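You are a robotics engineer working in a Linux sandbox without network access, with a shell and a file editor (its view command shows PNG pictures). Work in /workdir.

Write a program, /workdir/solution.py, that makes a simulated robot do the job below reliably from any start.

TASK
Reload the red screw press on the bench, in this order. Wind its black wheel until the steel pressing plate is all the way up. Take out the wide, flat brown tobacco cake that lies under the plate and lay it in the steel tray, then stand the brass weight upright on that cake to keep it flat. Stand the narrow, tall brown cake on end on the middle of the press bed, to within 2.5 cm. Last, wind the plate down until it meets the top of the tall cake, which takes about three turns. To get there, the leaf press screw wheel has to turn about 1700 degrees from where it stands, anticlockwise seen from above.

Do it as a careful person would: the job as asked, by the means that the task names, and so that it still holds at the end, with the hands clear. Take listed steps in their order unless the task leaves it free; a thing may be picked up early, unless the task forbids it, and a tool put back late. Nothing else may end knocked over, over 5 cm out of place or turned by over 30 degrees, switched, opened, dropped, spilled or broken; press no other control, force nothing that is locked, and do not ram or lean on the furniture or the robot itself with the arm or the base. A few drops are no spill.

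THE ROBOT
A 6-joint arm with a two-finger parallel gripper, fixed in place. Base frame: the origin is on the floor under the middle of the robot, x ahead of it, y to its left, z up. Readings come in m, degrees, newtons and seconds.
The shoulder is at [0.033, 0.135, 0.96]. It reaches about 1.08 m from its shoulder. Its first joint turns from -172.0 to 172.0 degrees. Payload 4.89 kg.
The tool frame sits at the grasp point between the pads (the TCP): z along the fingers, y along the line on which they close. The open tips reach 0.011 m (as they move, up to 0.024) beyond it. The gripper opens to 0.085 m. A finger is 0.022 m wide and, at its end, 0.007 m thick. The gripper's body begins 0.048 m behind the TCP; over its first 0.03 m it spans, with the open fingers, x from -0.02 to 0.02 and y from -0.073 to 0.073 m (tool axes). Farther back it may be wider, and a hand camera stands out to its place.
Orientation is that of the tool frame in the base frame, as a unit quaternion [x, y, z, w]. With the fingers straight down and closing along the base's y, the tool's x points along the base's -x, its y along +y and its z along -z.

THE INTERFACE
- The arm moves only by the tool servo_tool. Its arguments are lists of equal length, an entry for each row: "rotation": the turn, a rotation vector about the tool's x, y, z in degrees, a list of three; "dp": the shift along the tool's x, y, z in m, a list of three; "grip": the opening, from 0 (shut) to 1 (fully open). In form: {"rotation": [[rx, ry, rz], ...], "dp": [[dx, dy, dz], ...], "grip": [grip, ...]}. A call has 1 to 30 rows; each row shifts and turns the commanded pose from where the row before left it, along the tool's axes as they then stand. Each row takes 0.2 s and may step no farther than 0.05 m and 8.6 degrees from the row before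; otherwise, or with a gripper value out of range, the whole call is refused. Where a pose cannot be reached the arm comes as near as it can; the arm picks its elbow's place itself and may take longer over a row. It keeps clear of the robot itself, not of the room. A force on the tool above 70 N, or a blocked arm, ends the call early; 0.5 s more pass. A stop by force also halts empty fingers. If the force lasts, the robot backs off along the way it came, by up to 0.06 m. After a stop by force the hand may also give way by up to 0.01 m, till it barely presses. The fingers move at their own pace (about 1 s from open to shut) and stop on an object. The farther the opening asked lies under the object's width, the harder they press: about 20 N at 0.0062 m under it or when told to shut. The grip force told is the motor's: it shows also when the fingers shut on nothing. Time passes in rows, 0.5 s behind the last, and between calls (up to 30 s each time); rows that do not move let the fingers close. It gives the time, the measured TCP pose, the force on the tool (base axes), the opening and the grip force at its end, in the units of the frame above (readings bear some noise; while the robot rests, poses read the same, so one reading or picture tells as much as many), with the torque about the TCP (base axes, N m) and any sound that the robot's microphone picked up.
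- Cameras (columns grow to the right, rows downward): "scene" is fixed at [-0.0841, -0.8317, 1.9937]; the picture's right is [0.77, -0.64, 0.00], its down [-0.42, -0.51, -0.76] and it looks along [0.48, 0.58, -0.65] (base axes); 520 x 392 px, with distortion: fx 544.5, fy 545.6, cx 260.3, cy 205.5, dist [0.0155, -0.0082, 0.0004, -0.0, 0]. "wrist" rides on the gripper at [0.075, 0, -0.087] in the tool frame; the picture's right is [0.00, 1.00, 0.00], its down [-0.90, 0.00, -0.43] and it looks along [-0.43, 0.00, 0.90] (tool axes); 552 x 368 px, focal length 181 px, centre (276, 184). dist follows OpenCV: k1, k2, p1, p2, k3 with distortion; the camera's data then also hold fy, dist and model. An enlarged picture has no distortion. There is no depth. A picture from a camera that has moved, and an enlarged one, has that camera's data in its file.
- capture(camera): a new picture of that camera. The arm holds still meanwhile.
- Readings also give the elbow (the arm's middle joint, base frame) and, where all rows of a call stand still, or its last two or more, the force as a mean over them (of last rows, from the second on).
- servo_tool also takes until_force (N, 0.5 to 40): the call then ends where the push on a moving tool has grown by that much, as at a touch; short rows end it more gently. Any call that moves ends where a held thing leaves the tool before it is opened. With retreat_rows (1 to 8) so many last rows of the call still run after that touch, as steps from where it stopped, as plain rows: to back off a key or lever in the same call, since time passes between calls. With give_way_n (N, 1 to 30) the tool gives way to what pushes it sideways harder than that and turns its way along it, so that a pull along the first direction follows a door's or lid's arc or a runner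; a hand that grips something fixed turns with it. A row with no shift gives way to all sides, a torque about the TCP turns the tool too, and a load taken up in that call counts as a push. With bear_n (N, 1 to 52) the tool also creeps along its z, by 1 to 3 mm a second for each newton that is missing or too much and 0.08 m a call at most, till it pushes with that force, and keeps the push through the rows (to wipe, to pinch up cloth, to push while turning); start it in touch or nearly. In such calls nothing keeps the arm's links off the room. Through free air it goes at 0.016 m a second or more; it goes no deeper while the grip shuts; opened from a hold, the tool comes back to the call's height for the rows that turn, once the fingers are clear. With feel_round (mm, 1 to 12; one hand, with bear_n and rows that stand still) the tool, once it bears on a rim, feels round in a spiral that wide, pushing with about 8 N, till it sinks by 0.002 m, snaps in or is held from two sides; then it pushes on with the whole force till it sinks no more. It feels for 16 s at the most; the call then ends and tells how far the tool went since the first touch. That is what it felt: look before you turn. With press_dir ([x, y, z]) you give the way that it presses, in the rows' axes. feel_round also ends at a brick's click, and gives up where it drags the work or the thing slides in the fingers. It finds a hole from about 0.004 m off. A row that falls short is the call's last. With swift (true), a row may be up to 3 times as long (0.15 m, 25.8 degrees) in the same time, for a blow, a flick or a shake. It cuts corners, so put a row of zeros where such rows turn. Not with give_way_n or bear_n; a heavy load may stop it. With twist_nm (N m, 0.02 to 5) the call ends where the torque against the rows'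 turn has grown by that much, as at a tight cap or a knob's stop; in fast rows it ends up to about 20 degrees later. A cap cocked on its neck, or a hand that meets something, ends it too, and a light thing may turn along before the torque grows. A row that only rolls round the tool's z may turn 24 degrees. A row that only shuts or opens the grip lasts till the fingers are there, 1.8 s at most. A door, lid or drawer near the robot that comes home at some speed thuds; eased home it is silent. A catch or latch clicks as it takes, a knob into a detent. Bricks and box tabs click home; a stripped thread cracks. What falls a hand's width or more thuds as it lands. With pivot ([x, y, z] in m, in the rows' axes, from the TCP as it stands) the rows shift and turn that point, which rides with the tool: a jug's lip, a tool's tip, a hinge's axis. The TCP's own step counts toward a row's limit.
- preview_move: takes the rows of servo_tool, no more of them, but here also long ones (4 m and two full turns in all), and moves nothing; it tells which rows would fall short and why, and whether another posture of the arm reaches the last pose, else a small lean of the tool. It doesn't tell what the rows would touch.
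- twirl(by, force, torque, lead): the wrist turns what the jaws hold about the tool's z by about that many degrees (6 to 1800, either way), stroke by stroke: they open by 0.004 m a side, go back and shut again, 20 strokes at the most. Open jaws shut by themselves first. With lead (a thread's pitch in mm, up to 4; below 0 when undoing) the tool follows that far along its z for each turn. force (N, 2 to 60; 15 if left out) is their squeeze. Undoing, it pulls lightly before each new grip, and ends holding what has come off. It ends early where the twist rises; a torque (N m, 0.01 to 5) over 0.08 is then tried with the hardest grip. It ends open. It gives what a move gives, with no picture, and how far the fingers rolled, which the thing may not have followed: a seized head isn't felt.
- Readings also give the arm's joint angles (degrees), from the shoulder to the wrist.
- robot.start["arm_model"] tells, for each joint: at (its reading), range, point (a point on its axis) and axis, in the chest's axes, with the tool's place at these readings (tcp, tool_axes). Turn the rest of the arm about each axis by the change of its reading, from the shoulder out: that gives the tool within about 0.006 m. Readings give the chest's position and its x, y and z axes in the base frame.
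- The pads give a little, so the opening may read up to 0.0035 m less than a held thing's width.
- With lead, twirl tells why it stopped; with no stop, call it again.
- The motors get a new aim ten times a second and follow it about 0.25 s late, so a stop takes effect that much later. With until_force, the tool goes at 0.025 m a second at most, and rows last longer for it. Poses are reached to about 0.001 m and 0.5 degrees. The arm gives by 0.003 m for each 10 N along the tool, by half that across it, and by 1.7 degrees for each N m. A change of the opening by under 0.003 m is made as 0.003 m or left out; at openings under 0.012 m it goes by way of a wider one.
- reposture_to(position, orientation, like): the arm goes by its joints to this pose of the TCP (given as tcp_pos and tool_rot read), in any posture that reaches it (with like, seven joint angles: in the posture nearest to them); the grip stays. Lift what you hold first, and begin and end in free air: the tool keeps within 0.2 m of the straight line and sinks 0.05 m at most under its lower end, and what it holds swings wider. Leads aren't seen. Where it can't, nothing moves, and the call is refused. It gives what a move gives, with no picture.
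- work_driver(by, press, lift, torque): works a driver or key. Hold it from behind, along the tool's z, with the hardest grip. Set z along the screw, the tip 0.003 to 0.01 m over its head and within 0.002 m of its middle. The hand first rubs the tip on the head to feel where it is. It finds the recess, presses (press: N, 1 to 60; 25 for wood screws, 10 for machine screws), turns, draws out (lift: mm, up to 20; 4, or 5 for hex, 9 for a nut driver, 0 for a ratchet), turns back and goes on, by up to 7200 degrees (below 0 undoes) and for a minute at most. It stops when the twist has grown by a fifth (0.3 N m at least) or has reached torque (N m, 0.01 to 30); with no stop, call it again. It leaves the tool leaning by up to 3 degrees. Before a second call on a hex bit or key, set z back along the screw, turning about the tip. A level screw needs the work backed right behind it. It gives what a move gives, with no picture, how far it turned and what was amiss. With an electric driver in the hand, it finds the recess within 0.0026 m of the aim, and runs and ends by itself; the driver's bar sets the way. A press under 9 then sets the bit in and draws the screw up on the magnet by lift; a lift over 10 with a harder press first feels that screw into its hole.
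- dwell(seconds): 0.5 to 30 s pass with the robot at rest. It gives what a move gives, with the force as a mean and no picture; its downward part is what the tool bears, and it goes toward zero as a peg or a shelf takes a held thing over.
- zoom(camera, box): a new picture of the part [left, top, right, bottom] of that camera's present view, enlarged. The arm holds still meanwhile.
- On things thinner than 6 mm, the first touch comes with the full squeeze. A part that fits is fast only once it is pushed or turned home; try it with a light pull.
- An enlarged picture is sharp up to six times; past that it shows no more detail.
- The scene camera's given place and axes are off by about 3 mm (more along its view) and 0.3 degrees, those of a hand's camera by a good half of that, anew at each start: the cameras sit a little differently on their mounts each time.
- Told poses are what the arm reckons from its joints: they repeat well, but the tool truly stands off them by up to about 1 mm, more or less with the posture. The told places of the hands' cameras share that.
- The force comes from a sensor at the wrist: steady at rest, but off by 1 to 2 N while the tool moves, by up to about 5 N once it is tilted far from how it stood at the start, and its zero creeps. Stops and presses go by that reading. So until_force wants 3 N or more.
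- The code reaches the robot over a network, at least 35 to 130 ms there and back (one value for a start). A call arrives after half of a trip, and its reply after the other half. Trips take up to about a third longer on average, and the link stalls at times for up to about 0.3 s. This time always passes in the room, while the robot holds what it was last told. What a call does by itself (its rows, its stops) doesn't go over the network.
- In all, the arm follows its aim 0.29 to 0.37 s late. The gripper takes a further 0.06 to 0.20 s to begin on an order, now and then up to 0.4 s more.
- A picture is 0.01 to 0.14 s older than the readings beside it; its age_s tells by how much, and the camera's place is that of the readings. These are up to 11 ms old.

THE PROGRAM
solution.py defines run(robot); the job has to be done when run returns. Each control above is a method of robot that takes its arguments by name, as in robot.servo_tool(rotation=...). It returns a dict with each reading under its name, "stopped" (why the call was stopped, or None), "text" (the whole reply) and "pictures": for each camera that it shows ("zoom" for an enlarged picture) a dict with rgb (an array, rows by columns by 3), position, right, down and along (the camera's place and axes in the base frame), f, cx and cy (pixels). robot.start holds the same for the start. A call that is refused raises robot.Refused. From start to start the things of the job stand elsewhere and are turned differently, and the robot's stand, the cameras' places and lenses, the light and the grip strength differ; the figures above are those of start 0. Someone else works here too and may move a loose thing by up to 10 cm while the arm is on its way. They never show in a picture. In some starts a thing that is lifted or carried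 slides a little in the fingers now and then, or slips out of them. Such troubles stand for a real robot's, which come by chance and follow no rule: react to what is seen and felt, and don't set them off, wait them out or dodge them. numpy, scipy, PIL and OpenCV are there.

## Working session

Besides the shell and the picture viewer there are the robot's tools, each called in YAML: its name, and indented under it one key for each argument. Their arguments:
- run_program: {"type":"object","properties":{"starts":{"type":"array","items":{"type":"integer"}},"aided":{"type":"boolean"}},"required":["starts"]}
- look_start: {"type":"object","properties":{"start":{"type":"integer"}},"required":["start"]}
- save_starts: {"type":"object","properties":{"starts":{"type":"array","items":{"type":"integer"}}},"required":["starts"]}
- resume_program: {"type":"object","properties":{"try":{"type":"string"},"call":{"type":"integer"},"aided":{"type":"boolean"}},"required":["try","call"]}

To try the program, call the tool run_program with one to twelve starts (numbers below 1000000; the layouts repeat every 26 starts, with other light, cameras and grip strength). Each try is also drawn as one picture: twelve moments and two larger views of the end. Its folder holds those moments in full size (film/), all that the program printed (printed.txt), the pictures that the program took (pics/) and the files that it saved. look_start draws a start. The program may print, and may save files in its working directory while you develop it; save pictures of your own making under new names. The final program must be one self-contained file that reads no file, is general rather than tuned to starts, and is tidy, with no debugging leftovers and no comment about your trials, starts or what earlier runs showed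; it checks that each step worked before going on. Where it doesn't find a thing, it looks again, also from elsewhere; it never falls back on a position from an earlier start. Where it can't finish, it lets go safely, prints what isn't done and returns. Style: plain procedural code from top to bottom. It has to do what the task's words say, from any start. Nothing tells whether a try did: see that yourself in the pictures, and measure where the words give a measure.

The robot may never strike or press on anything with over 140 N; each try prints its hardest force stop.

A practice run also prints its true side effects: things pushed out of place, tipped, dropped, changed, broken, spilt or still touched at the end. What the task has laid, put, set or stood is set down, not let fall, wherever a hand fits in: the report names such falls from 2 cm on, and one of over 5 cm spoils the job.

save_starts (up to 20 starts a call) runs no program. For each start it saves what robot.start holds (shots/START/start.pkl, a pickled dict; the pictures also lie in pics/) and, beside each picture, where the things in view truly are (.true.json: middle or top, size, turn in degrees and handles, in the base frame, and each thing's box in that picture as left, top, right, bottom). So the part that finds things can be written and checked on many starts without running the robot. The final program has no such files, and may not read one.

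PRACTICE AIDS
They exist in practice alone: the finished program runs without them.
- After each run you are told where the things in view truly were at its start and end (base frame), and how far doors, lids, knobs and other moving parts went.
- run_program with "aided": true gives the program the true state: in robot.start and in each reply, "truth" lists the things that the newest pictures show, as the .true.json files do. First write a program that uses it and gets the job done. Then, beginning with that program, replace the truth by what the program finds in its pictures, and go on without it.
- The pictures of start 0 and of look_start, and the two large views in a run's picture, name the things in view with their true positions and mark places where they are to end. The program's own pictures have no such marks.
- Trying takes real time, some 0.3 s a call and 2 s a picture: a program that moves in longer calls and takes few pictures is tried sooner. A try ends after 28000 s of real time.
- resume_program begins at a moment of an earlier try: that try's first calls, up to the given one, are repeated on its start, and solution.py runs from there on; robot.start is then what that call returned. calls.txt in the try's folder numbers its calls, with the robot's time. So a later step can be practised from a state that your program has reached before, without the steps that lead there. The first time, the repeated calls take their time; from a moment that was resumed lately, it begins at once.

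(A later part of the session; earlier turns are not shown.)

run_program:
  starts: [22,29,30,31,34,35,37,41,43,46,48,52]
  aided: true

```text
start 22: the program ran to its end; ended at 276 s after 148 calls; force stops 0; side effects: none; picture: runs/017_start22/film.png
truly, at the start (base frame, m): leaf press screw wheel middle [0.686, -0.288, 1.119], turned to 1700.0 degrees (shut 0.0, open 2240.0); parts tray top [0.467, -0.453, 0.824], turned 135.0 degrees; test weight middle [0.424, -0.212, 0.851], turned 45.0 degrees; pressed tobacco cake middle [0.537, -0.113, 0.842], turned 45.0 degrees; leaf conditioner door middle [0.119, -0.573, 0.993], turned to 0.0 degrees (shut 0.0, open 110.0)
truly, at the end (base frame, m): leaf press screw wheel middle [0.671, -0.288, 1.119], turned to 1094.5 degrees (shut 0.0, open 2240.0); pressed tobacco cake middle [0.451, -0.44, 0.836], turned 52.0 degrees; parts tray top [0.467, -0.453, 0.824], turned 135.0 degrees; test weight middle [0.449, -0.438, 0.879], turned -18.0 degrees; parts tray middle [0.467, -0.453, 0.835], turned 135.0 degrees; gloves drawer middle [0.527, -0.244, 0.701], slid to 0.0 (shut 0.0, open 0.348); leaf press platen middle [0.679, -0.283, 0.912], slid to 0.0274 (shut 0.0, open 0.056); leaf conditioner door middle [0.119, -0.573, 0.993], turned to 0.0 degrees (shut 0.0, open 110.0)
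truly, parts that move: leaf press screw wheel turns from 0 (shut) to 2240 (open) degrees: 1700 at the start, -0 to 1701.6 on the way, 1094.5 at the end; leaf conditioner door turns from 0 (shut) to 110 (open) degrees: 0 at the start, 0 to 0 on the way, 0 at the end; leaf press needle turns from 0 (shut) to 180 (open) degrees: -0 at the start, -0 to -0 on the way, -0 at the end; leaf press platen slides from 0 (shut) to 56 (open) mm: 42.5 at the start, 0 to 42.5 on the way, 27.4 at the end; gloves drawer slides from 0 (shut) to 348 (open) mm: 0 at the start, 0 to 0 on the way, 0 at the end; tags drawer slides from 0 (shut) to 348 (open) mm: 0 at the start, 0 to 0 on the way, 0 at the end
The press is reloaded. t 275.2 calls 148

start 29: the program ran to its end; ended at 277 s after 157 calls; force stops 0; side effects: none; picture: runs/017_start29/film.png
truly, at the start (base frame, m): leaf press screw wheel middle [0.739, 0.332, 1.119], turned to 1700.0 degrees (shut 0.0, open 2240.0); pressed tobacco cake middle [0.73, 0.33, 0.862], turned 90.0 degrees; parts tray top [0.7, 0.06, 0.824], turned -180.0 degrees; test weight middle [0.5, 0.2, 0.851], turned 90.0 degrees; pressed tobacco cake middle [0.51, 0.35, 0.842], turned 90.0 degrees; leaf press bed top [0.73, 0.33, 0.85], turned -90.0 degrees
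truly, at the end (base frame, m): leaf press screw wheel middle [0.728, 0.321, 1.119], turned to 1094.7 degrees (shut 0.0, open 2240.0); pressed tobacco cake middle [0.682, 0.06, 0.836], turned 87.0 degrees; parts tray top [0.7, 0.06, 0.824], turned -180.0 degrees; test weight middle [0.681, 0.059, 0.879], turned 43.0 degrees; pressed tobacco cake middle [0.732, 0.33, 0.872], turned 36.0 degrees; leaf press bed top [0.73, 0.33, 0.85], turned -90.0 degrees; parts tray middle [0.7, 0.06, 0.835], turned -180.0 degrees; leaf conditioner door middle [0.539, -0.271, 0.993], turned to 0.0 degrees (shut 0.0, open 110.0); gloves drawer middle [0.595, 0.25, 0.701], slid to 0.0 (shut 0.0, open 0.348); leaf press platen middle [0.73, 0.33, 0.912], slid to 0.0274 (shut 0.0, open 0.056)
truly, parts that move: leaf press screw wheel turns from 0 (shut) to 2240 (open) degrees: 1700 at the start, 0 to 1700.4 on the way, 1094.7 at the end; leaf press needle turns from 0 (shut) to 180 (open) degrees: -0 at the start, -0 to -0 on the way, -0 at the end; leaf press platen slides from 0 (shut) to 56 (open) mm: 42.5 at the start, 0 to 42.5 on the way, 27.4 at the end; gloves drawer slides from 0 (shut) to 348 (open) mm: 0 at the start, 0 to 0 on the way, 0 at the end; leaf conditioner door turns from 0 (shut) to 110 (open) degrees: 0 at the start, 0 to 0 on the way, 0 at the end; tags drawer slides from 0 (shut) to 348 (open) mm: 0 at the start, 0 to 0 on the way, 0 at the end
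The press is reloaded. t 276.5 calls 157

start 30: the program ran to its end; ended at 277 s after 163 calls; force stops 0; side effects: none; picture: runs/017_start30/film.png
truly, at the start (base frame, m): leaf press screw wheel middle [0.789, 0.082, 1.119], turned to 1700.0 degrees (shut 0.0, open 2240.0); parts tray top [0.75, -0.19, 0.824], turned -180.0 degrees; test weight middle [0.55, -0.05, 0.851], turned 90.0 degrees; pressed tobacco cake middle [0.56, 0.1, 0.842], turned 90.0 degrees
truly, at the end (base frame, m): leaf press screw wheel middle [0.778, 0.071, 1.119], turned to 1094.2 degrees (shut 0.0, open 2240.0); pressed tobacco cake middle [0.732, -0.191, 0.836], turned 82.0 degrees; parts tray top [0.75, -0.19, 0.824], turned -180.0 degrees; test weight middle [0.731, -0.19, 0.879], turned 36.0 degrees; parts tray middle [0.75, -0.19, 0.835], turned -180.0 degrees; leaf press platen middle [0.78, 0.08, 0.912], slid to 0.0274 (shut 0.0, open 0.056); gloves drawer middle [0.645, 0.0, 0.701], slid to 0.0 (shut 0.0, open 0.348); leaf conditioner door middle [0.59, -0.521, 0.993], turned to 0.0 degrees (shut 0.0, open 110.0)
truly, parts that move: leaf press screw wheel turns from 0 (shut) to 2240 (open) degrees: 1700 at the start, -0 to 1700 on the way, 1094.2 at the end; leaf press needle turns from 0 (shut) to 180 (open) degrees: -0 at the start, -0 to -0 on the way, -0 at the end; leaf press platen slides from 0 (shut) to 56 (open) mm: 42.5 at the start, 0 to 42.5 on the way, 27.4 at the end; gloves drawer slides from 0 (shut) to 348 (open) mm: 0 at the start, 0 to 0 on the way, 0 at the end; leaf conditioner door turns from 0 (shut) to 110 (open) degrees: 0 at the start, 0 to 0 on the way, 0 at the end; tags drawer slides from 0 (shut) to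 348 (open) mm: 0 at the start, 0 to 0 on the way, 0 at the end
The press is reloaded. t 277.2 calls 163

start 31: the program ran to its end; ended at 7 s after 2 calls; force stops 0; side effects: none; picture: runs/017_start31/film.png
truly, at the start (base frame, m): leaf press screw wheel middle [0.324, 0.722, 1.119], turned to 1700.0 degrees (shut 0.0, open 2240.0); parts tray top [0.488, 0.502, 0.824], turned -135.0 degrees; test weight middle [0.247, 0.46, 0.851], turned 135.0 degrees; pressed tobacco cake middle [0.148, 0.573, 0.842], turned 135.0 degrees
truly, at the end (base frame, m): leaf press screw wheel middle [0.324, 0.722, 1.119], turned to 1700.0 degrees (shut 0.0, open 2240.0); parts tray top [0.488, 0.502, 0.824], turned -135.0 degrees; test weight middle [0.247, 0.46, 0.851], turned 135.0 degrees; pressed tobacco cake middle [0.148, 0.573, 0.842], turned 135.0 degrees
truly, parts that move: leaf press screw wheel turns from 0 (shut) to 2240 (open) degrees: 1700 at the start, 1700 to 1700 on the way, 1700 at the end
Stopped: the arm was stopped on its way: the arm was blocked (arm near the robot's body); the commanded pose is now the measured one. Not done: wind the plate up, lay the flat cake in the tray, stand the weight on it, stand the tall cake on the bed, wind the plate down, check the tray. t 5.9 calls 1

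start 34: the program ran to its end; ended at 4 s after 2 calls; force stops 0; side effects: none; picture: runs/017_start34/film.png
truly, at the start (base frame, m): leaf press screw wheel middle [0.282, -0.789, 1.119], turned to 1700.0 degrees (shut 0.0, open 2240.0); parts tray top [0.01, -0.75, 0.824], turned 90.0 degrees; test weight middle [0.15, -0.55, 0.851], turned 0.0 degrees; pressed tobacco cake middle [0.3, -0.56, 0.842], turned 0.0 degrees; leaf press bed top [0.28, -0.78, 0.85], turned 180.0 degrees
truly, at the end (base frame, m): leaf press screw wheel middle [0.282, -0.789, 1.119], turned to 1700.0 degrees (shut 0.0, open 2240.0); parts tray top [0.01, -0.75, 0.824], turned 90.0 degrees; test weight middle [0.15, -0.55, 0.851], turned 0.0 degrees; pressed tobacco cake middle [0.3, -0.56, 0.842], turned 0.0 degrees; leaf press bed top [0.28, -0.78, 0.85], turned 180.0 degrees
truly, parts that move: leaf press screw wheel turns from 0 (shut) to 2240 (open) degrees: 1700 at the start, 1700 to 1700 on the way, 1700 at the end
Stopped: it found no way there; nothing moved. Not done: wind the plate up, lay the flat cake in the tray, stand the weight on it, stand the tall cake on the bed, wind the plate down, check the tray. t 0.0 calls 0

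start 35: the program ran to its end; ended at 272 s after 155 calls; force stops 0; side effects: none; picture: runs/017_start35/film.png
truly, at the start (base frame, m): leaf press screw wheel middle [0.686, -0.288, 1.119], turned to 1700.0 degrees (shut 0.0, open 2240.0); pressed tobacco cake middle [0.679, -0.283, 0.862], turned 45.0 degrees; parts tray top [0.467, -0.453, 0.824], turned 135.0 degrees; test weight middle [0.424, -0.212, 0.851], turned 45.0 degrees; pressed tobacco cake middle [0.537, -0.113, 0.842], turned 45.0 degrees; leaf press bed top [0.679, -0.283, 0.85], turned -135.0 degrees
truly, at the end (base frame, m): leaf press screw wheel middle [0.671, -0.288, 1.119], turned to 1094.7 degrees (shut 0.0, open 2240.0); pressed tobacco cake middle [0.453, -0.44, 0.836], turned 54.0 degrees; parts tray top [0.467, -0.453, 0.824], turned 135.0 degrees; test weight middle [0.453, -0.435, 0.879], turned -8.0 degrees; pressed tobacco cake middle [0.679, -0.284, 0.872], turned -11.0 degrees; leaf press bed top [0.679, -0.283, 0.85], turned -135.0 degrees; parts tray middle [0.467, -0.453, 0.835], turned 135.0 degrees; gloves drawer middle [0.527, -0.244, 0.701], slid to 0.0 (shut 0.0, open 0.348); leaf press platen middle [0.679, -0.283, 0.912], slid to 0.0274 (shut 0.0, open 0.056); leaf conditioner door middle [0.119, -0.573, 0.993], turned to 0.0 degrees (shut 0.0, open 110.0)
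truly, parts that move: leaf press screw wheel turns from 0 (shut) to 2240 (open) degrees: 1700 at the start, -0 to 1700.5 on the way, 1094.7 at the end; leaf press needle turns from 0 (shut) to 180 (open) degrees: -0 at the start, -0 to -0 on the way, -0 at the end; leaf press platen slides from 0 (shut) to 56 (open) mm: 42.5 at the start, 0 to 42.5 on the way, 27.4 at the end; gloves drawer slides from 0 (shut) to 348 (open) mm: 0 at the start, 0 to 0 on the way, 0 at the end; leaf conditioner door turns from 0 (shut) to 110 (open) degrees: 0 at the start, 0 to 0 on the way, 0 at the end; tags drawer slides from 0 (shut) to 348 (open) mm: 0 at the start, 0 to 0 on the way, 0 at the end
The press is reloaded. t 272.1 calls 155

start 37: the program ran to its end; ended at 280 s after 155 calls; force stops 0; side effects: none; picture: runs/017_start37/film.png
truly, at the start (base frame, m): leaf press screw wheel middle [0.616, -0.43, 1.119], turned to 1700.0 degrees (shut 0.0, open 2240.0); parts tray top [0.396, -0.594, 0.824], turned 135.0 degrees; test weight middle [0.353, -0.354, 0.851], turned 45.0 degrees; pressed tobacco cake middle [0.467, -0.255, 0.842], turned 45.0 degrees
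truly, at the end (base frame, m): leaf press screw wheel middle [0.6, -0.429, 1.119], turned to 1094.6 degrees (shut 0.0, open 2240.0); pressed tobacco cake middle [0.384, -0.582, 0.836], turned 29.0 degrees; parts tray top [0.396, -0.594, 0.824], turned 135.0 degrees; test weight middle [0.383, -0.581, 0.879], turned 2.0 degrees; parts tray middle [0.396, -0.594, 0.835], turned 135.0 degrees; gloves drawer middle [0.456, -0.385, 0.701], slid to 0.0 (shut 0.0, open 0.348); leaf press platen middle [0.608, -0.424, 0.912], slid to 0.0274 (shut 0.0, open 0.056); leaf conditioner door middle [0.048, -0.715, 0.993], turned to 0.0 degrees (shut 0.0, open 110.0)
truly, parts that move: leaf press screw wheel turns from 0 (shut) to 2240 (open) degrees: 1700 at the start, -0 to 1700.2 on the way, 1094.6 at the end; leaf press needle turns from 0 (shut) to 180 (open) degrees: -0 at the start, -0 to -0 on the way, -0 at the end; leaf press platen slides from 0 (shut) to 56 (open) mm: 42.5 at the start, 0 to 42.5 on the way, 27.4 at the end; gloves drawer slides from 0 (shut) to 348 (open) mm: 0 at the start, 0 to 0 on the way, 0 at the end; leaf conditioner door turns from 0 (shut) to 110 (open) degrees: 0 at the start, 0 to 0 on the way, 0 at the end; tags drawer slides from 0 (shut) to 348 (open) mm: 0 at the start, 0 to 0 on the way, 0 at the end
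The press is reloaded. t 279.6 calls 155

start 41: the program ran to its end; ended at 311 s after 190 calls; force stops 0; side effects: none; picture: runs/017_start41/film.png
truly, at the start (base frame, m): leaf press screw wheel middle [0.394, 0.651, 1.119], turned to 1700.0 degrees (shut 0.0, open 2240.0); parts tray top [0.559, 0.431, 0.824], turned -135.0 degrees; test weight middle [0.318, 0.389, 0.851], turned 135.0 degrees; pressed tobacco cake middle [0.219, 0.502, 0.842], turned 135.0 degrees
truly, at the end (base frame, m): leaf press screw wheel middle [0.394, 0.635, 1.119], turned to 1094.7 degrees (shut 0.0, open 2240.0); pressed tobacco cake middle [0.545, 0.42, 0.836], turned 141.0 degrees; parts tray top [0.559, 0.431, 0.824], turned -135.0 degrees; test weight middle [0.544, 0.422, 0.879], turned 89.0 degrees; parts tray middle [0.559, 0.431, 0.835], turned -135.0 degrees; gloves drawer middle [0.35, 0.491, 0.701], slid to 0.0 (shut 0.0, open 0.348); leaf press platen middle [0.389, 0.643, 0.912], slid to 0.0274 (shut 0.0, open 0.056); leaf conditioner door middle [0.679, 0.083, 0.993], turned to 0.0 degrees (shut 0.0, open 110.0)
truly, parts that move: leaf press screw wheel turns from 0 (shut) to 2240 (open) degrees: 1700 at the start, -0 to 1700 on the way, 1094.7 at the end; leaf press needle turns from 0 (shut) to 180 (open) degrees: -0 at the start, -0 to -0 on the way, -0 at the end; leaf press platen slides from 0 (shut) to 56 (open) mm: 42.5 at the start, 0 to 42.5 on the way, 27.4 at the end; gloves drawer slides from 0 (shut) to 348 (open) mm: 0 at the start, 0 to 0 on the way, 0 at the end; leaf conditioner door turns from 0 (shut) to 110 (open) degrees: 0 at the start, 0 to 0 on the way, 0 at the end; tags drawer slides from 0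 (shut) to 348 (open) mm: 0 at the start, 0 to 0 on the way, 0 at the end
The press is reloaded. t 310.4 calls 190

start 43: the program ran to its end; ended at 264 s after 148 calls; force stops 0; side effects: none; picture: runs/017_start43/film.png
truly, at the start (base frame, m): leaf press screw wheel middle [0.43, 0.686, 1.119], turned to 1700.0 degrees (shut 0.0, open 2240.0); pressed tobacco cake middle [0.424, 0.679, 0.862], turned 135.0 degrees; parts tray top [0.594, 0.467, 0.824], turned -135.0 degrees; test weight middle [0.354, 0.424, 0.851], turned 135.0 degrees; pressed tobacco cake middle [0.255, 0.537, 0.842], turned 135.0 degrees; leaf press bed top [0.424, 0.679, 0.85], turned -45.0 degrees
truly, at the end (base frame, m): leaf press screw wheel middle [0.429, 0.671, 1.119], turned to 1094.8 degrees (shut 0.0, open 2240.0); pressed tobacco cake middle [0.582, 0.453, 0.836], turned 145.0 degrees; parts tray top [0.594, 0.467, 0.824], turned -135.0 degrees; test weight middle [0.583, 0.451, 0.879], turned 105.0 degrees; pressed tobacco cake middle [0.426, 0.678, 0.872], turned 100.0 degrees; leaf press bed top [0.424, 0.679, 0.85], turned -45.0 degrees; parts tray middle [0.594, 0.467, 0.835], turned -135.0 degrees; gloves drawer middle [0.385, 0.527, 0.701], slid to 0.0 (shut 0.0, open 0.348); leaf press platen middle [0.424, 0.679, 0.912], slid to 0.0274 (shut 0.0, open 0.056); leaf conditioner door middle [0.715, 0.119, 0.993], turned to 0.0 degrees (shut 0.0, open 110.0)
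truly, parts that move: leaf press screw wheel turns from 0 (shut) to 2240 (open) degrees: 1700 at the start, -0 to 1701 on the way, 1094.8 at the end; leaf press needle turns from 0 (shut) to 180 (open) degrees: -0 at the start, -0 to -0 on the way, -0 at the end; leaf press platen slides from 0 (shut) to 56 (open) mm: 42.5 at the start, 0 to 42.5 on the way, 27.4 at the end; gloves drawer slides from 0 (shut) to 348 (open) mm: 0 at the start, 0 to 0 on the way, 0 at the end; leaf conditioner door turns from 0 (shut) to 110 (open) degrees: 0 at the start, 0 to 0 on the way, 0 at the end; tags drawer slides from 0 (shut) to 348 (open) mm: 0 at the start, 0 to 0 on the way, 0 at the end
The press is reloaded. t 264.1 calls 148

start 46: the program ran to its end; ended at 263 s after 154 calls; force stops 0; side effects: none; picture: runs/017_start46/film.png
truly, at the start (base frame, m): leaf press screw wheel middle [0.739, 0.332, 1.119], turned to 1700.0 degrees (shut 0.0, open 2240.0); pressed tobacco cake middle [0.73, 0.33, 0.862], turned 90.0 degrees; parts tray top [0.7, 0.06, 0.824], turned -180.0 degrees; test weight middle [0.5, 0.2, 0.851], turned 90.0 degrees; pressed tobacco cake middle [0.51, 0.35, 0.842], turned 90.0 degrees; leaf press bed top [0.73, 0.33, 0.85], turned -90.0 degrees
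truly, at the end (base frame, m): leaf press screw wheel middle [0.728, 0.321, 1.119], turned to 1094.7 degrees (shut 0.0, open 2240.0); pressed tobacco cake middle [0.684, 0.062, 0.836], turned 93.0 degrees; parts tray top [0.7, 0.06, 0.824], turned -180.0 degrees; test weight middle [0.681, 0.065, 0.879], turned 40.0 degrees; pressed tobacco cake middle [0.731, 0.331, 0.872], turned 36.0 degrees; leaf press bed top [0.73, 0.33, 0.85], turned -90.0 degrees; parts tray middle [0.7, 0.06, 0.835], turned -180.0 degrees; leaf conditioner door middle [0.539, -0.271, 0.993], turned to 0.0 degrees (shut 0.0, open 110.0); gloves drawer middle [0.595, 0.25, 0.701], slid to 0.0 (shut 0.0, open 0.348); leaf press platen middle [0.73, 0.33, 0.912], slid to 0.0274 (shut 0.0, open 0.056)
truly, parts that move: leaf press screw wheel turns from 0 (shut) to 2240 (open) degrees: 1700 at the start, -0 to 1700 on the way, 1094.7 at the end; leaf press needle turns from 0 (shut) to 180 (open) degrees: -0 at the start, -0 to -0 on the way, -0 at the end; leaf press platen slides from 0 (shut) to 56 (open) mm: 42.5 at the start, 0 to 42.5 on the way, 27.4 at the end; gloves drawer slides from 0 (shut) to 348 (open) mm: 0 at the start, 0 to 0 on the way, 0 at the end; leaf conditioner door turns from 0 (shut) to 110 (open) degrees: 0 at the start, 0 to 0 on the way, 0 at the end; tags drawer slides from 0 (shut) to 348 (open) mm: 0 at the start, 0 to 0 on the way, 0 at the end
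The press is reloaded. t 262.9 calls 154

start 48: the program ran to its end; ended at 101 s after 46 calls; force stops 0; side effects: none; picture: runs/017_start48/film.png
truly, at the start (base frame, m): leaf press screw wheel middle [0.686, -0.288, 1.119], turned to 1700.0 degrees (shut 0.0, open 2240.0); pressed tobacco cake middle [0.679, -0.283, 0.862], turned 45.0 degrees; parts tray top [0.467, -0.453, 0.824], turned 135.0 degrees; test weight middle [0.424, -0.212, 0.851], turned 45.0 degrees; pressed tobacco cake middle [0.537, -0.113, 0.842], turned 45.0 degrees; leaf press bed top [0.679, -0.283, 0.85], turned -135.0 degrees
truly, at the end (base frame, m): leaf press screw wheel middle [0.672, -0.29, 1.119], turned to 0.0 degrees (shut 0.0, open 2240.0); pressed tobacco cake middle [0.69, -0.346, 0.862], turned 51.0 degrees; parts tray top [0.467, -0.453, 0.824], turned 135.0 degrees; test weight middle [0.424, -0.212, 0.851], turned 45.0 degrees; pressed tobacco cake middle [0.537, -0.113, 0.842], turned 45.0 degrees; leaf press bed top [0.679, -0.283, 0.85], turned -135.0 degrees; leaf press needle middle [0.597, -0.303, 1.042], turned to -0.0 degrees (shut 0.0, open 180.0); leaf press platen middle [0.679, -0.283, 0.94], slid to 0.0 (shut 0.0, open 0.056); gloves drawer middle [0.527, -0.244, 0.701], slid to 0.0 (shut 0.0, open 0.348); tied leaf stack middle [0.679, 0.056, 0.832], turned -141.0 degrees; parts tray middle [0.467, -0.453, 0.835], turned 135.0 degrees
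truly, parts that move: leaf press screw wheel turns from 0 (shut) to 2240 (open) degrees: 1700 at the start, -0 to 1700 on the way, 0 at the end; leaf press needle turns from 0 (shut) to 180 (open) degrees: -0 at the start, -0 to -0 on the way, -0 at the end; leaf press platen slides from 0 (shut) to 56 (open) mm: 42.5 at the start, 0 to 42.5 on the way, 0 at the end; gloves drawer slides from 0 (shut) to 348 (open) mm: 0 at the start, 0 to 0 on the way, 0 at the end
Stopped: there is no room for the hand at the flat cake. Not done: lay the flat cake in the tray, stand the weight on it, stand the tall cake on the bed, wind the plate down, check the tray. t 98.1 calls 45

start 52: the program ran to its end; ended at 337 s after 181 calls; force stops 0; side effects: cake tipped; picture: runs/017_start52/film.png
truly, at the start (base frame, m): leaf press screw wheel middle [0.789, -0.118, 1.119], turned to 1700.0 degrees (shut 0.0, open 2240.0); pressed tobacco cake middle [0.78, -0.12, 0.862], turned 90.0 degrees; parts tray top [0.75, -0.39, 0.824], turned -180.0 degrees; test weight middle [0.55, -0.25, 0.851], turned 90.0 degrees; pressed tobacco cake middle [0.56, -0.1, 0.842], turned 90.0 degrees; leaf press bed top [0.78, -0.12, 0.85], turned -90.0 degrees
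truly, at the end (base frame, m): leaf press screw wheel middle [0.787, -0.126, 1.119], turned to 1394.8 degrees (shut 0.0, open 2240.0); pressed tobacco cake middle [0.733, -0.388, 0.836], turned 37.0 degrees; parts tray top [0.75, -0.39, 0.824], turned -180.0 degrees; test weight middle [0.732, -0.387, 0.879], turned 87.0 degrees; pressed tobacco cake middle [0.785, -0.117, 0.869], turned 91.0 degrees; leaf press bed top [0.78, -0.12, 0.85], turned -90.0 degrees; leaf press needle middle [0.736, -0.192, 1.042], turned to -0.0 degrees (shut 0.0, open 180.0); leaf press platen middle [0.78, -0.12, 0.905], slid to 0.0349 (shut 0.0, open 0.056); gloves drawer middle [0.645, -0.2, 0.701], slid to 0.0 (shut 0.0, open 0.348); tied leaf stack middle [0.54, 0.12, 0.832], turned -96.0 degrees; parts tray middle [0.75, -0.39, 0.835], turned -180.0 degrees
truly, parts that move: leaf press screw wheel turns from 0 (shut) to 2240 (open) degrees: 1700 at the start, 0 to 1700 on the way, 1394.8 at the end; leaf drying cabinet vent damper turns from 0 (shut) to 90 (open) degrees: -0 at the start, -0 to -0 on the way, -0 at the end; leaf press needle turns from 0 (shut) to 180 (open) degrees: -0 at the start, -0 to -0 on the way, -0 at the end; leaf press platen slides from 0 (shut) to 56 (open) mm: 42.5 at the start, 0 to 42.5 on the way, 34.9 at the end; gloves drawer slides from 0 (shut) to 348 (open) mm: 0 at the start, 0 to 0 on the way, 0 at the end; leaf conditioner door turns from 0 (shut) to 110 (open) degrees: 0 at the start, 0 to 0 on the way, 0 at the end; leaf conditioner fan turns from 0 (shut) to 360 (open) degrees: -0 at the start, -0 to -0 on the way, -0 at the end; tags drawer slides from 0 (shut) to 348 (open) mm: 0 at the start, 0 to 0 on the way, 0 at the end
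Stopped: the plate stands 6 mm from where it should stop. Not done: wind the plate down, check the tray. t 335.9 calls 180
```

```bash
cd /workdir; for s in 31 34; do echo == $s; cat runs/017_start$s/log.txt | cut -c1-330; done; echo == 48; tail -22 runs/017_start48/log.txt | cut -c1-250; echo == 52; sed -n '/STEP stand the tall/,$p' runs/017_start52/log.txt | cut -c1-250
```

```text
== 31
[0.0] STEP wind the plate up
[0.0] sightings [(array([ 0.3232,  0.7133, 44.9383]), np.float64(0.6756756756756757)), (array([ 0.3157,  0.7098, 45.1657]), np.float64(0.453125))]
   call 1 reposture_to STOP the arm was blocked (arm near the robot's body); the commanded pose is now the measured one [1.4, 0.8, 3.5]
Stopped: the arm was stopped on its way: the arm was blocked (arm near the robot's body); the commanded pose is now the measured one. Not done: wind the plate up, lay the flat cake in the tray, stand the weight on it, stand the tall cake on the bed, wind the plate down, check the tray.
== 34
[0.0] STEP wind the plate up
[0.0] sightings [(array([  0.2803,  -0.7774, -90.5307]), np.float64(0.75)), (array([  0.282 ,  -0.7822, -90.3259]), np.float64(0.6944444444444444))]
Stopped: it found no way there; nothing moved. Not done: wind the plate up, lay the flat cake in the tray, stand the weight on it, stand the tall cake on the bed, wind the plate down, check the tray.
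== 48
[79.2] released 0.0
[83.5]   plate 0.9239999999999935 err 1.5
[83.5] press [ 0.182   0.0389 -0.2253] 1.00
[83.5] STEP lay the flat cake in the tray
[85.9]   tray [-0.03 -0.27 -0.08] 1.00 1.00 True
[85.9]   seen flat cake [-0.002 -0.001  0.85 ] [ 1.    0.62 -0.08  0.25] err [-1.4 -3.1  0. ]
[85.9]   seen tall cake [-0.22   0.018  0.82 ] [ 1.    1.   -0.08  0.23] err [ 1.1 -2.4  0. ]
[85.9]   seen weight [-0.229 -0.132  0.82 ] [ 1.    1.   -0.48  0.48] err [ 2.  -2.3  0. ]
[85.9] plan flat cake [-0.0022 -0.0013  0.85  ] heading 0 dip 18 rise 0.000 room 0.0111
[89.2]   seen flat cake [-0.002 -0.     0.85 ] [ 1.    0.47 -0.19  0.4 ] err [-1.1 -1.9  0. ]
      truth flat cake [-0.0008  0.0018  0.862 ] -> [ 0.0517 -0.0348  0.862 ] tilt 0 yaw 51.0 tcp [-0.0544  0.0005  0.8927]
[90.8]   miss flat cake [ 0.052 -0.035  0.85 ]
[92.1]   miss flat cake [ 0.052 -0.035  0.85 ]
[94.7]   tray [-0.031 -0.269 -0.026] 1.00 1.00 True
[94.7]   miss flat cake [ 0.052 -0.035  0.85 ]
[94.7]   seen tall cake [-0.221  0.019  0.82 ] [ 1.    1.   -0.08  0.23] err [ 0.8 -2.1  0. ]
[94.7]   seen weight [-0.229 -0.131  0.82 ] [ 1.    1.   -0.48  0.48] err [ 1.6 -1.9  0. ]
[98.1]   tray [-0.029 -0.269  0.24 ] 1.00 0.98 True
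[98.1]   seen flat cake [ 0.099 -0.043  0.82 ] [ 1.    0.44 -0.14  0.38] err [ 47.4  -8.  -30. ] BAD
[98.1]   seen tall cake [-0.22   0.019  0.82 ] [ 1.    0.39 -0.08  0.22] err [ 1.5 -1.7  0. ]
[98.1]   miss weight [-0.231 -0.129  0.82 ]
Stopped: there is no room for the hand at the flat cake. Not done: lay the flat cake in the tray, stand the weight on it, stand the tall cake on the bed, wind the plate down, check the tray.
== 52
[206.3] STEP stand the tall cake on the bed
[208.9]   tray [-0.032 -0.268  0.231] 1.00 0.97 True
[208.9]   seen flat cake [-0.046 -0.27   0.824] [ 1.    0.55 -0.13  0.29] err [0.9 1.  0. ]
[208.9]   seen tall cake [-0.219  0.02   0.82 ] [ 1.    1.   -0.09  0.24] err [0.6 2.3 0. ]
[208.9]   seen weight [-0.051 -0.265  0.848] [ 1.    1.   -0.47  0.53] err [-2.8  4.4  0. ]
[208.9] plan tall cake [-0.2186  0.02    0.82  ] heading -11 dip 33 rise 0.000 room 0.0166
[214.2]   seen tall cake [-0.219  0.02   0.82 ] [ 1.    1.   -0.11  0.27] err [0.7 2.1 0. ]
[215.7]   seen tall cake [-0.218  0.019  0.82 ] [ 1.    1.   -0.12  0.3 ] err [0.9 1.7 0. ]
      truth tall cake [-0.2192  0.0177  0.842 ] -> [-0.2182  0.0207  0.842 ] tilt 0 yaw 90.0 tcp [-0.2242  0.0222  0.8484]
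[221.3] gap 0.0371 23.1 [-1.7957  1.8043  5.9   ]
[221.3] carry_over 2 0.8915163360680786 0.0115
      inhand tall cake [-16.6095   0.699    2.3339] tilt 56 at [-0.0733  0.0033  0.878 ] gap 0.0371 t 225.3
[226.5] lower 0.0130 True [-1.495   2.1036  5.8   ] 0.0368
      truth tall cake [-0.0733  0.0033  0.878 ] -> [-0.0643  0.0023  0.869 ] tilt 90 yaw 81.0 tcp [-0.0657  0.0028  0.8928]
[233.8]   seen tall cake [-0.065  0.005  0.85 ] [ 0.88  1.   -0.15  0.31] err [-1.1  2.4  3. ]
[233.8] plan tall cake [-0.0654  0.0047  0.85  ] heading -10 dip 18 rise 0.000 room 0.0075
[235.7]   seen tall cake [-0.07   0.005  0.85 ] [ 0.97  1.   -0.2   0.37] err [-5.6  2.5  3. ]
[237.3]   seen tall cake [-0.069  0.004  0.85 ] [ 0.8   1.   -0.2   0.36] err [-5.2  1.3  3. ]
[242.9] gap 0.0371 22.1 [-2.2978  0.9055  6.4   ]
      inhand tall cake [-1.4378  0.5061 12.8933] tilt 90 at [0.0057 0.0001 0.873 ] gap 0.0371 t 245.1
[247.2] lower -0.0007 True [-2.1981  0.8053  7.    ] 0.0371
[254.4]   seen tall cake [0.    0.002 0.85 ] [ 1.    0.3  -0.2   0.42] err [-6.7  1.7  3. ]
[254.4] STEP wind the plate down
[257.1]   seen tall cake [-0.     0.002  0.85 ] [ 1.    0.62 -0.18  0.38] err [-6.7  2.2  3. ]
[260.2]   plate 0.9244999999999934 err 2.0
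[260.2] press [ 0.141  -0.7291 -0.1242] 1.00
[264.7]   handle -89.25634124644722 err 0.7
[275.3] turn 80.0 wheel 79.5 Ft 3.7 Fr -2.9 False 0.0176 22.9
[278.9] turn 240.0 wheel 238.5 Ft 3.4 Fr -8.0 False 0.0173 22.5
[284.7] turn 540.0 wheel 538.9 Ft 3.1 Fr -1.8 False 0.0176 23.4
[290.4] turn 840.0 wheel 838.9 Ft 3.9 Fr -1.5 False 0.0176 22.8
[294.8] turn 1050.0 wheel 1047.0 Ft 3.3 Fr -1.2 False 0.0173 22.4
[298.6] turn 1095.0 wheel 1092.7 Ft 3.3 Fr 1.4 False 0.0176 22.3
[302.4] turn 1140.0 wheel 1138.2 Ft 4.4 Fr 1.0 False 0.0176 22.7
[306.2] turn 1185.0 wheel 1183.8 Ft 3.3 Fr 0.2 False 0.0176 23.1
[309.9] turn 1230.0 wheel 1228.1 Ft 4.8 Fr -0.2 False 0.0176 22.4
[313.7] turn 1275.0 wheel 1273.5 Ft 2.6 Fr -1.7 False 0.0176 22.6
[317.5] turn 1320.0 wheel 1317.2 Ft 3.3 Fr -1.1 False 0.0173 23.1
[321.2] turn 1365.0 wheel 1362.6 Ft 3.3 Fr 1.6 False 0.0173 22.6
[324.9] turn 1400.0 wheel 1397.9 Ft 2.7 Fr -1.3 True 0.0176 23.0
[325.9] turn 1401.5 wheel 1397.8 Ft 6.6 Fr -4.1 False 0.0176 23.3
[326.9] turn 1403.0 wheel 1398.5 Ft 12.2 Fr -1.9 False 0.0176 23.0
[333.6] released 1394.8
[335.9]   plate 0.8894999999999973 err 1.9
[335.9] press [0.5731 0.6792 0.6037] 1.00
Stopped: the plate stands 6 mm from where it should stop. Not done: wind the plate down, check the tray.
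```

```bash
cd /workdir; grep -E "truth|BAD|STOP|inhand|heard|sound|travel|carry " runs/017_start*/log.txt | grep -v "inhand.*tilt 0 " | cut -c10-260
```

```text
start22/log.txt:[142.4] travel [-0.286  -0.1822  0.9235] room 0.0136 enough 0.0145 2
start30/log.txt:      inhand flat cake [-8.2748 -0.4492 14.5718] tilt 1 at [-0.1246 -0.2501  0.874 ] gap 0.0583 t 119.3
start30/log.txt:   call 82 servo_tool STOP stopped in row 7: the held thing left the tool; the commanded pose is now the measured one [-0.1, -0.7, -0.2]
start30/log.txt:[151.3] carry 0.0 [-0.1061 -0.6991 -0.2   ] stopped in row 7: the held thing left the tool; the commanded pose is now the measured one
start31/log.txt:   call 1 reposture_to STOP the arm was blocked (arm near the robot's body); the commanded pose is now the measured one [1.4, 0.8, 3.5]
start35/log.txt:[134.6] travel [-0.2855 -0.1831  0.9235] room 0.0134 enough 0.0143 2
start35/log.txt:      truth weight [-0.2298 -0.1302  0.851 ] -> [-0.2263 -0.1818  0.851 ] tilt 0 yaw 50.0 tcp [-0.2642 -0.1634  0.889 ]
start35/log.txt:      inhand weight [2.8941 0.1168 4.7181] tilt 1 at [-0.1211 -0.2435  0.894 ] gap 0.042 t 157.7
start37/log.txt:      truth weight [-0.2299 -0.1286  0.851 ] -> [-0.2299 -0.1244  0.851 ] tilt 0 yaw 47.0 tcp [-0.2414 -0.1273  0.8518]
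start37/log.txt:   call 77 servo_tool STOP stopped in row 13: the held thing left the tool; the commanded pose is now the measured one [1.5, 0.4, -0.1]
start37/log.txt:[149.5] carry 0.0 [ 0.7883  1.3374 -0.1   ] stopped in row 13: the held thing left the tool; the commanded pose is now the measured one
start41/log.txt:      truth flat cake [-0.001  -0.0048  0.862 ] -> [-0.0003 -0.0012  0.862 ] tilt 0 yaw 137.0 tcp [-0.0073 -0.0008  0.8712]
start46/log.txt:      truth flat cake [-0.0564  0.0005  0.862 ] -> [-0.0564  0.0035  0.862 ] tilt 0 yaw 112.0 tcp [-0.0647  0.0024  0.876 ]
start48/log.txt:      truth flat cake [-0.0008  0.0018  0.862 ] -> [ 0.0517 -0.0348  0.862 ] tilt 0 yaw 51.0 tcp [-0.0544  0.0005  0.8927]
start48/log.txt:[98.1]   seen flat cake [ 0.099 -0.043  0.82 ] [ 1.    0.44 -0.14  0.38] err [ 47.4  -8.  -30. ] BAD
start52/log.txt:      truth weight [-0.2296 -0.1323  0.851 ] -> [-0.2286 -0.1293  0.851 ] tilt 0 yaw 92.0 tcp [-0.2327 -0.1268  0.8506]
start52/log.txt:   call 79 servo_tool STOP stopped in row 5: the held thing left the tool; the commanded pose is now the measured one [1.5, 0.1, 6.8]
start52/log.txt:[157.4] carry 0.0 [1.5002 0.0964 6.8   ] stopped in row 5: the held thing left the tool; the commanded pose is now the measured one
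start52/log.txt:   call 92 servo_tool STOP stopped in row 6: the held thing left the tool; the commanded pose is now the measured one [-0.5, 1.9, 4.2]
start52/log.txt:[176.1] carry 0.0 [-0.4954  1.9012  4.2   ] stopped in row 6: the held thing left the tool; the commanded pose is now the measured one
start52/log.txt:      inhand weight [-0.4757  0.8225  4.9191] tilt 3 at [-0.1168 -0.2296  0.889 ] gap 0.0416 t 194.1
start52/log.txt:      truth tall cake [-0.2192  0.0177  0.842 ] -> [-0.2182  0.0207  0.842 ] tilt 0 yaw 90.0 tcp [-0.2242  0.0222  0.8484]
start52/log.txt:      inhand tall cake [-16.6095   0.699    2.3339] tilt 56 at [-0.0733  0.0033  0.878 ] gap 0.0371 t 225.3
start52/log.txt:      truth tall cake [-0.0733  0.0033  0.878 ] -> [-0.0643  0.0023  0.869 ] tilt 90 yaw 81.0 tcp [-0.0657  0.0028  0.8928]
start52/log.txt:      inhand tall cake [-1.4378  0.5061 12.8933] tilt 90 at [0.0057 0.0001 0.873 ] gap 0.0371 t 245.1
```

```bash
cd /workdir; for s in 30 37 52; do echo == $s; sed -n '/STEP stand the weight/,/STEP stand the tall/p' runs/017_start$s/log.txt | grep -v "tray \[" | cut -c1-200; done
```

```text
== 30
[133.7] STEP stand the weight on it
[133.7]   miss weight [-0.234 -0.128  0.82 ]
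[138.2]   seen flat cake [-0.05  -0.272  0.824] [ 1.    1.   -0.09  0.25] err [ 2.5 -1.2  0. ]
[138.2]   seen tall cake [-0.22   0.022  0.82 ] [ 1.    1.   -0.07  0.23] err [2.5 0.1 0. ]
[138.2]   seen weight [-0.23  -0.129  0.82 ] [ 1.    1.   -0.49  0.48] err [ 3.5 -0.9  0. ]
[138.2] plan weight [-0.2301 -0.1291  0.82  ] heading -6 dip 38 rise 0.000 room 0.0174
[142.2]   seen weight [-0.231 -0.128  0.82 ] [ 1.    1.   -0.5   0.51] err [2.5 0.1 0. ]
[143.6]   seen weight [-0.231 -0.128  0.82 ] [ 1.   1.  -0.5  0.5] err [ 2.4 -0.1  0. ]
[148.9] gap 0.042 32.2 [-0.7052 -0.5939 -1.5   ]
[148.9] carry_over 2 0.8932569135003904 0.0130
   call 82 servo_tool STOP stopped in row 7: the held thing left the tool; the commanded pose is now the measured one [-0.1, -0.7, -0.2]
      inhand weight [-41.9534  -7.3439  16.8994] tilt 0 at [-0.2178 -0.1533  0.851 ] gap 0.0 t 151.3
[151.3] carry 0.0 [-0.1061 -0.6991 -0.2   ] stopped in row 7: the held thing left the tool; the commanded pose is now the measured one
[156.7]   seen weight [-0.215 -0.153  0.82 ] [ 1.    1.   -0.48  0.47] err [2.9 0.2 0. ]
[156.7] plan weight [-0.2149 -0.1531  0.82  ] heading -9 dip 38 rise 0.000 room 0.0184
[158.2]   seen weight [-0.215 -0.153  0.82 ] [ 1.    1.   -0.51  0.51] err [2.7 0.2 0. ]
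[159.7]   seen weight [-0.215 -0.154  0.82 ] [ 1.    1.   -0.51  0.49] err [ 3.1 -0.2  0. ]
[165.0] gap 0.042 32.3 [-0.6078 -0.8948  2.8   ]
[165.0] carry_over 2 0.8932569135003904 0.0130
      inhand weight [ 2.2602 -0.2365  3.5519] tilt 0 at [-0.1246 -0.2491  0.892 ] gap 0.042 t 168.2
[168.2]   seen flat cake [-0.052 -0.271  0.824] [ 1.    0.44 -0.12  0.24] err [ 1.  -0.4  0. ]
[168.2] carry_over 2 0.8932569135003904 0.0130
[171.6] lower 0.0100 False [-0.9052 -0.5922 -5.7   ] 0.042
[174.3] lower -0.0000 True [-1.6103 -1.1861 -5.2   ] 0.042
[179.2]   seen weight [-0.053 -0.27   0.848] [ 0.96  1.   -0.5   0.48] err [1.1 0.  0. ]
[179.2] STEP stand the tall cake on the bed
== 37
[128.5] STEP stand the weight on it
[128.5]   miss weight [-0.23  -0.129  0.82 ]
[133.1]   seen flat cake [-0.049 -0.269  0.824] [ 1.    1.   -0.09  0.23] err [-1.6  0.5  0. ]
[133.1]   seen tall cake [-0.219  0.022  0.82 ] [ 1.    1.   -0.1   0.25] err [-1.  -0.4  0. ]
[133.1]   seen weight [-0.229 -0.129  0.82 ] [ 1.    1.   -0.47  0.47] err [1. 0. 0.]
[133.1] plan weight [-0.2289 -0.1286  0.82  ] heading 14 dip 38 rise 0.000 room 0.0173
[139.1]   seen weight [-0.231 -0.129  0.82 ] [ 1.    1.   -0.51  0.5 ] err [-0.7 -0.3  0. ]
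[140.8]   seen weight [-0.231 -0.128  0.82 ] [ 1.    1.   -0.51  0.5 ] err [-1.   0.2  0. ]
      truth weight [-0.2299 -0.1286  0.851 ] -> [-0.2299 -0.1244  0.851 ] tilt 0 yaw 47.0 tcp [-0.2414 -0.1273  0.8518]
[146.1] gap 0.042 41.7 [1.9876 0.9745 1.1   ]
[146.1] carry_over 2 0.8932569135003904 0.0130
   call 77 servo_tool STOP stopped in row 13: the held thing left the tool; the commanded pose is now the measured one [1.5, 0.4, -0.1]
      inhand weight [-43.3398  -7.907    9.286 ] tilt 0 at [-0.1656 -0.2196  0.851 ] gap 0.0 t 149.5
[149.5] carry 0.0 [ 0.7883  1.3374 -0.1   ] stopped in row 13: the held thing left the tool; the commanded pose is now the measured one
[155.2]   seen weight [-0.165 -0.22   0.82 ] [ 1.    0.81 -0.5   0.47] err [ 0.9 -0.5  0. ]
[155.2] plan weight [-0.1647 -0.2201  0.82  ] heading -3 dip 38 rise 0.000 room 0.0165
[156.9]   seen weight [-0.166 -0.22   0.82 ] [ 1.    0.6  -0.51  0.52] err [-0.2 -0.6  0. ]
[158.4]   seen weight [-0.166 -0.22   0.82 ] [ 1.    0.64 -0.51  0.5 ] err [ 0.  -0.3  0. ]
[164.0] gap 0.0416 41.4 [0.7159 1.1258 0.3   ]
[164.0] carry_over 2 0.8932569135003904 0.0130
      inhand weight [ 4.1047 -0.695   5.1262] tilt 0 at [-0.1205 -0.2469  0.893 ] gap 0.0416 t 166.3
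[166.3]   seen flat cake [-0.05  -0.269  0.824] [ 1.    0.44 -0.15  0.28] err [-2.6  0.2  0. ]
[166.3] carry_over 2 0.8932569135003904 0.0130
[169.8] lower 0.0100 False [ 0.3662  1.6235 -4.6   ] 0.0416
[172.5] lower -0.0000 True [ 0.4375  1.6937 -3.8   ] 0.0416
[177.4]   seen weight [-0.05  -0.268  0.848] [ 0.95  1.   -0.5   0.49] err [-1.1  0.8  0. ]
[177.4] STEP stand the tall cake on the bed
== 52
[139.0] STEP stand the weight on it
[139.0]   miss weight [-0.23  -0.132  0.82 ]
[143.8]   seen flat cake [-0.049 -0.267  0.824] [ 1.    1.   -0.11  0.26] err [-2.4  3.3  0. ]
[143.8]   seen tall cake [-0.219  0.02   0.82 ] [ 1.    1.   -0.08  0.23] err [0.4 2.2 0. ]
[143.8]   seen weight [-0.228 -0.131  0.82 ] [ 1.    1.   -0.48  0.47] err [1.4 1.7 0. ]
[143.8] plan weight [-0.2282 -0.1306  0.82  ] heading -27 dip 38 rise 0.000 room 0.0184
[148.2]   seen weight [-0.228 -0.131  0.82 ] [ 1.    1.   -0.51  0.51] err [2.  1.6 0. ]
[149.8]   seen weight [-0.228 -0.131  0.82 ] [ 1.    1.   -0.51  0.49] err [2.1 1.3 0. ]
      truth weight [-0.2296 -0.1323  0.851 ] -> [-0.2286 -0.1293  0.851 ] tilt 0 yaw 92.0 tcp [-0.2327 -0.1268  0.8506]
[155.5] gap 0.0416 22.3 [-0.2952  2.0007  4.9   ]
[155.5] carry_over 2 0.8932569135003904 0.0130
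   call 79 servo_tool STOP stopped in row 5: the held thing left the tool; the commanded pose is now the measured one [1.5, 0.1, 6.8]
      inhand weight [-41.2104  -0.3491  19.1648] tilt 0 at [-0.2266 -0.1343  0.851 ] gap 0.0 t 157.4
[157.4] carry 0.0 [1.5002 0.0964 6.8   ] stopped in row 5: the held thing left the tool; the commanded pose is now the measured one
[165.1]   seen weight [-0.224 -0.133  0.82 ] [ 1.    1.   -0.48  0.47] err [2.4 1.8 0. ]
[165.1] plan weight [-0.2243 -0.1325  0.82  ] heading -27 dip 38 rise 0.000 room 0.0184
[166.8]   seen weight [-0.224 -0.133  0.82 ] [ 1.    1.   -0.51  0.51] err [2.2 1.6 0. ]
[168.4]   seen weight [-0.224 -0.133  0.82 ] [ 1.    1.   -0.51  0.49] err [2.6 1.2 0. ]
[174.1] gap 0.0416 23.2 [-0.6966  1.4017  4.5   ]
[174.1] carry_over 2 0.8932569135003904 0.0130
   call 92 servo_tool STOP stopped in row 6: the held thing left the tool; the commanded pose is now the measured one [-0.5, 1.9, 4.2]
      inhand weight [-50.4252  -7.1312   3.7472] tilt 0 at [-0.2256 -0.1333  0.851 ] gap 0.0 t 176.1
[176.1] carry 0.0 [-0.4954  1.9012  4.2   ] stopped in row 6: the held thing left the tool; the commanded pose is now the measured one
[181.6]   seen weight [-0.224 -0.131  0.82 ] [ 1.    1.   -0.46  0.45] err [1.8 1.9 0. ]
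[181.6] plan weight [-0.2238 -0.1314  0.82  ] heading -27 dip 38 rise 0.000 room 0.0184
[183.3]   seen weight [-0.224 -0.132  0.82 ] [ 1.    1.   -0.51  0.51] err [1.8 1.7 0. ]
[184.9]   seen weight [-0.224 -0.132  0.82 ] [ 1.    1.   -0.51  0.49] err [2.1 1.7 0. ]
[190.5] gap 0.0416 22.5 [-0.2959  1.7007  5.1   ]
[190.5] carry_over 2 0.8932569135003904 0.0130
      inhand weight [-0.4757  0.8225  4.9191] tilt 3 at [-0.1168 -0.2296  0.889 ] gap 0.0416 t 194.1
[194.1]   seen flat cake [-0.047 -0.269  0.824] [ 1.    0.48 -0.09  0.2 ] err [0.2 1.6 0. ]
[194.1] carry_over 2 0.8932569135003904 0.0130
[197.8] lower 0.0100 False [-0.0962  1.6002 -0.6   ] 0.0416
[199.7] lower 0.0046 True [-0.5947  2.2014  0.8   ] 0.0416
[201.0] lower 0.0046 True [-0.4959  1.7012  2.1   ] 0.0416
[206.3]   seen weight [-0.047 -0.267  0.848] [ 1.    1.   -0.49  0.47] err [0.9 2.3 0. ]
[206.3] STEP stand the tall cake on the bed
```

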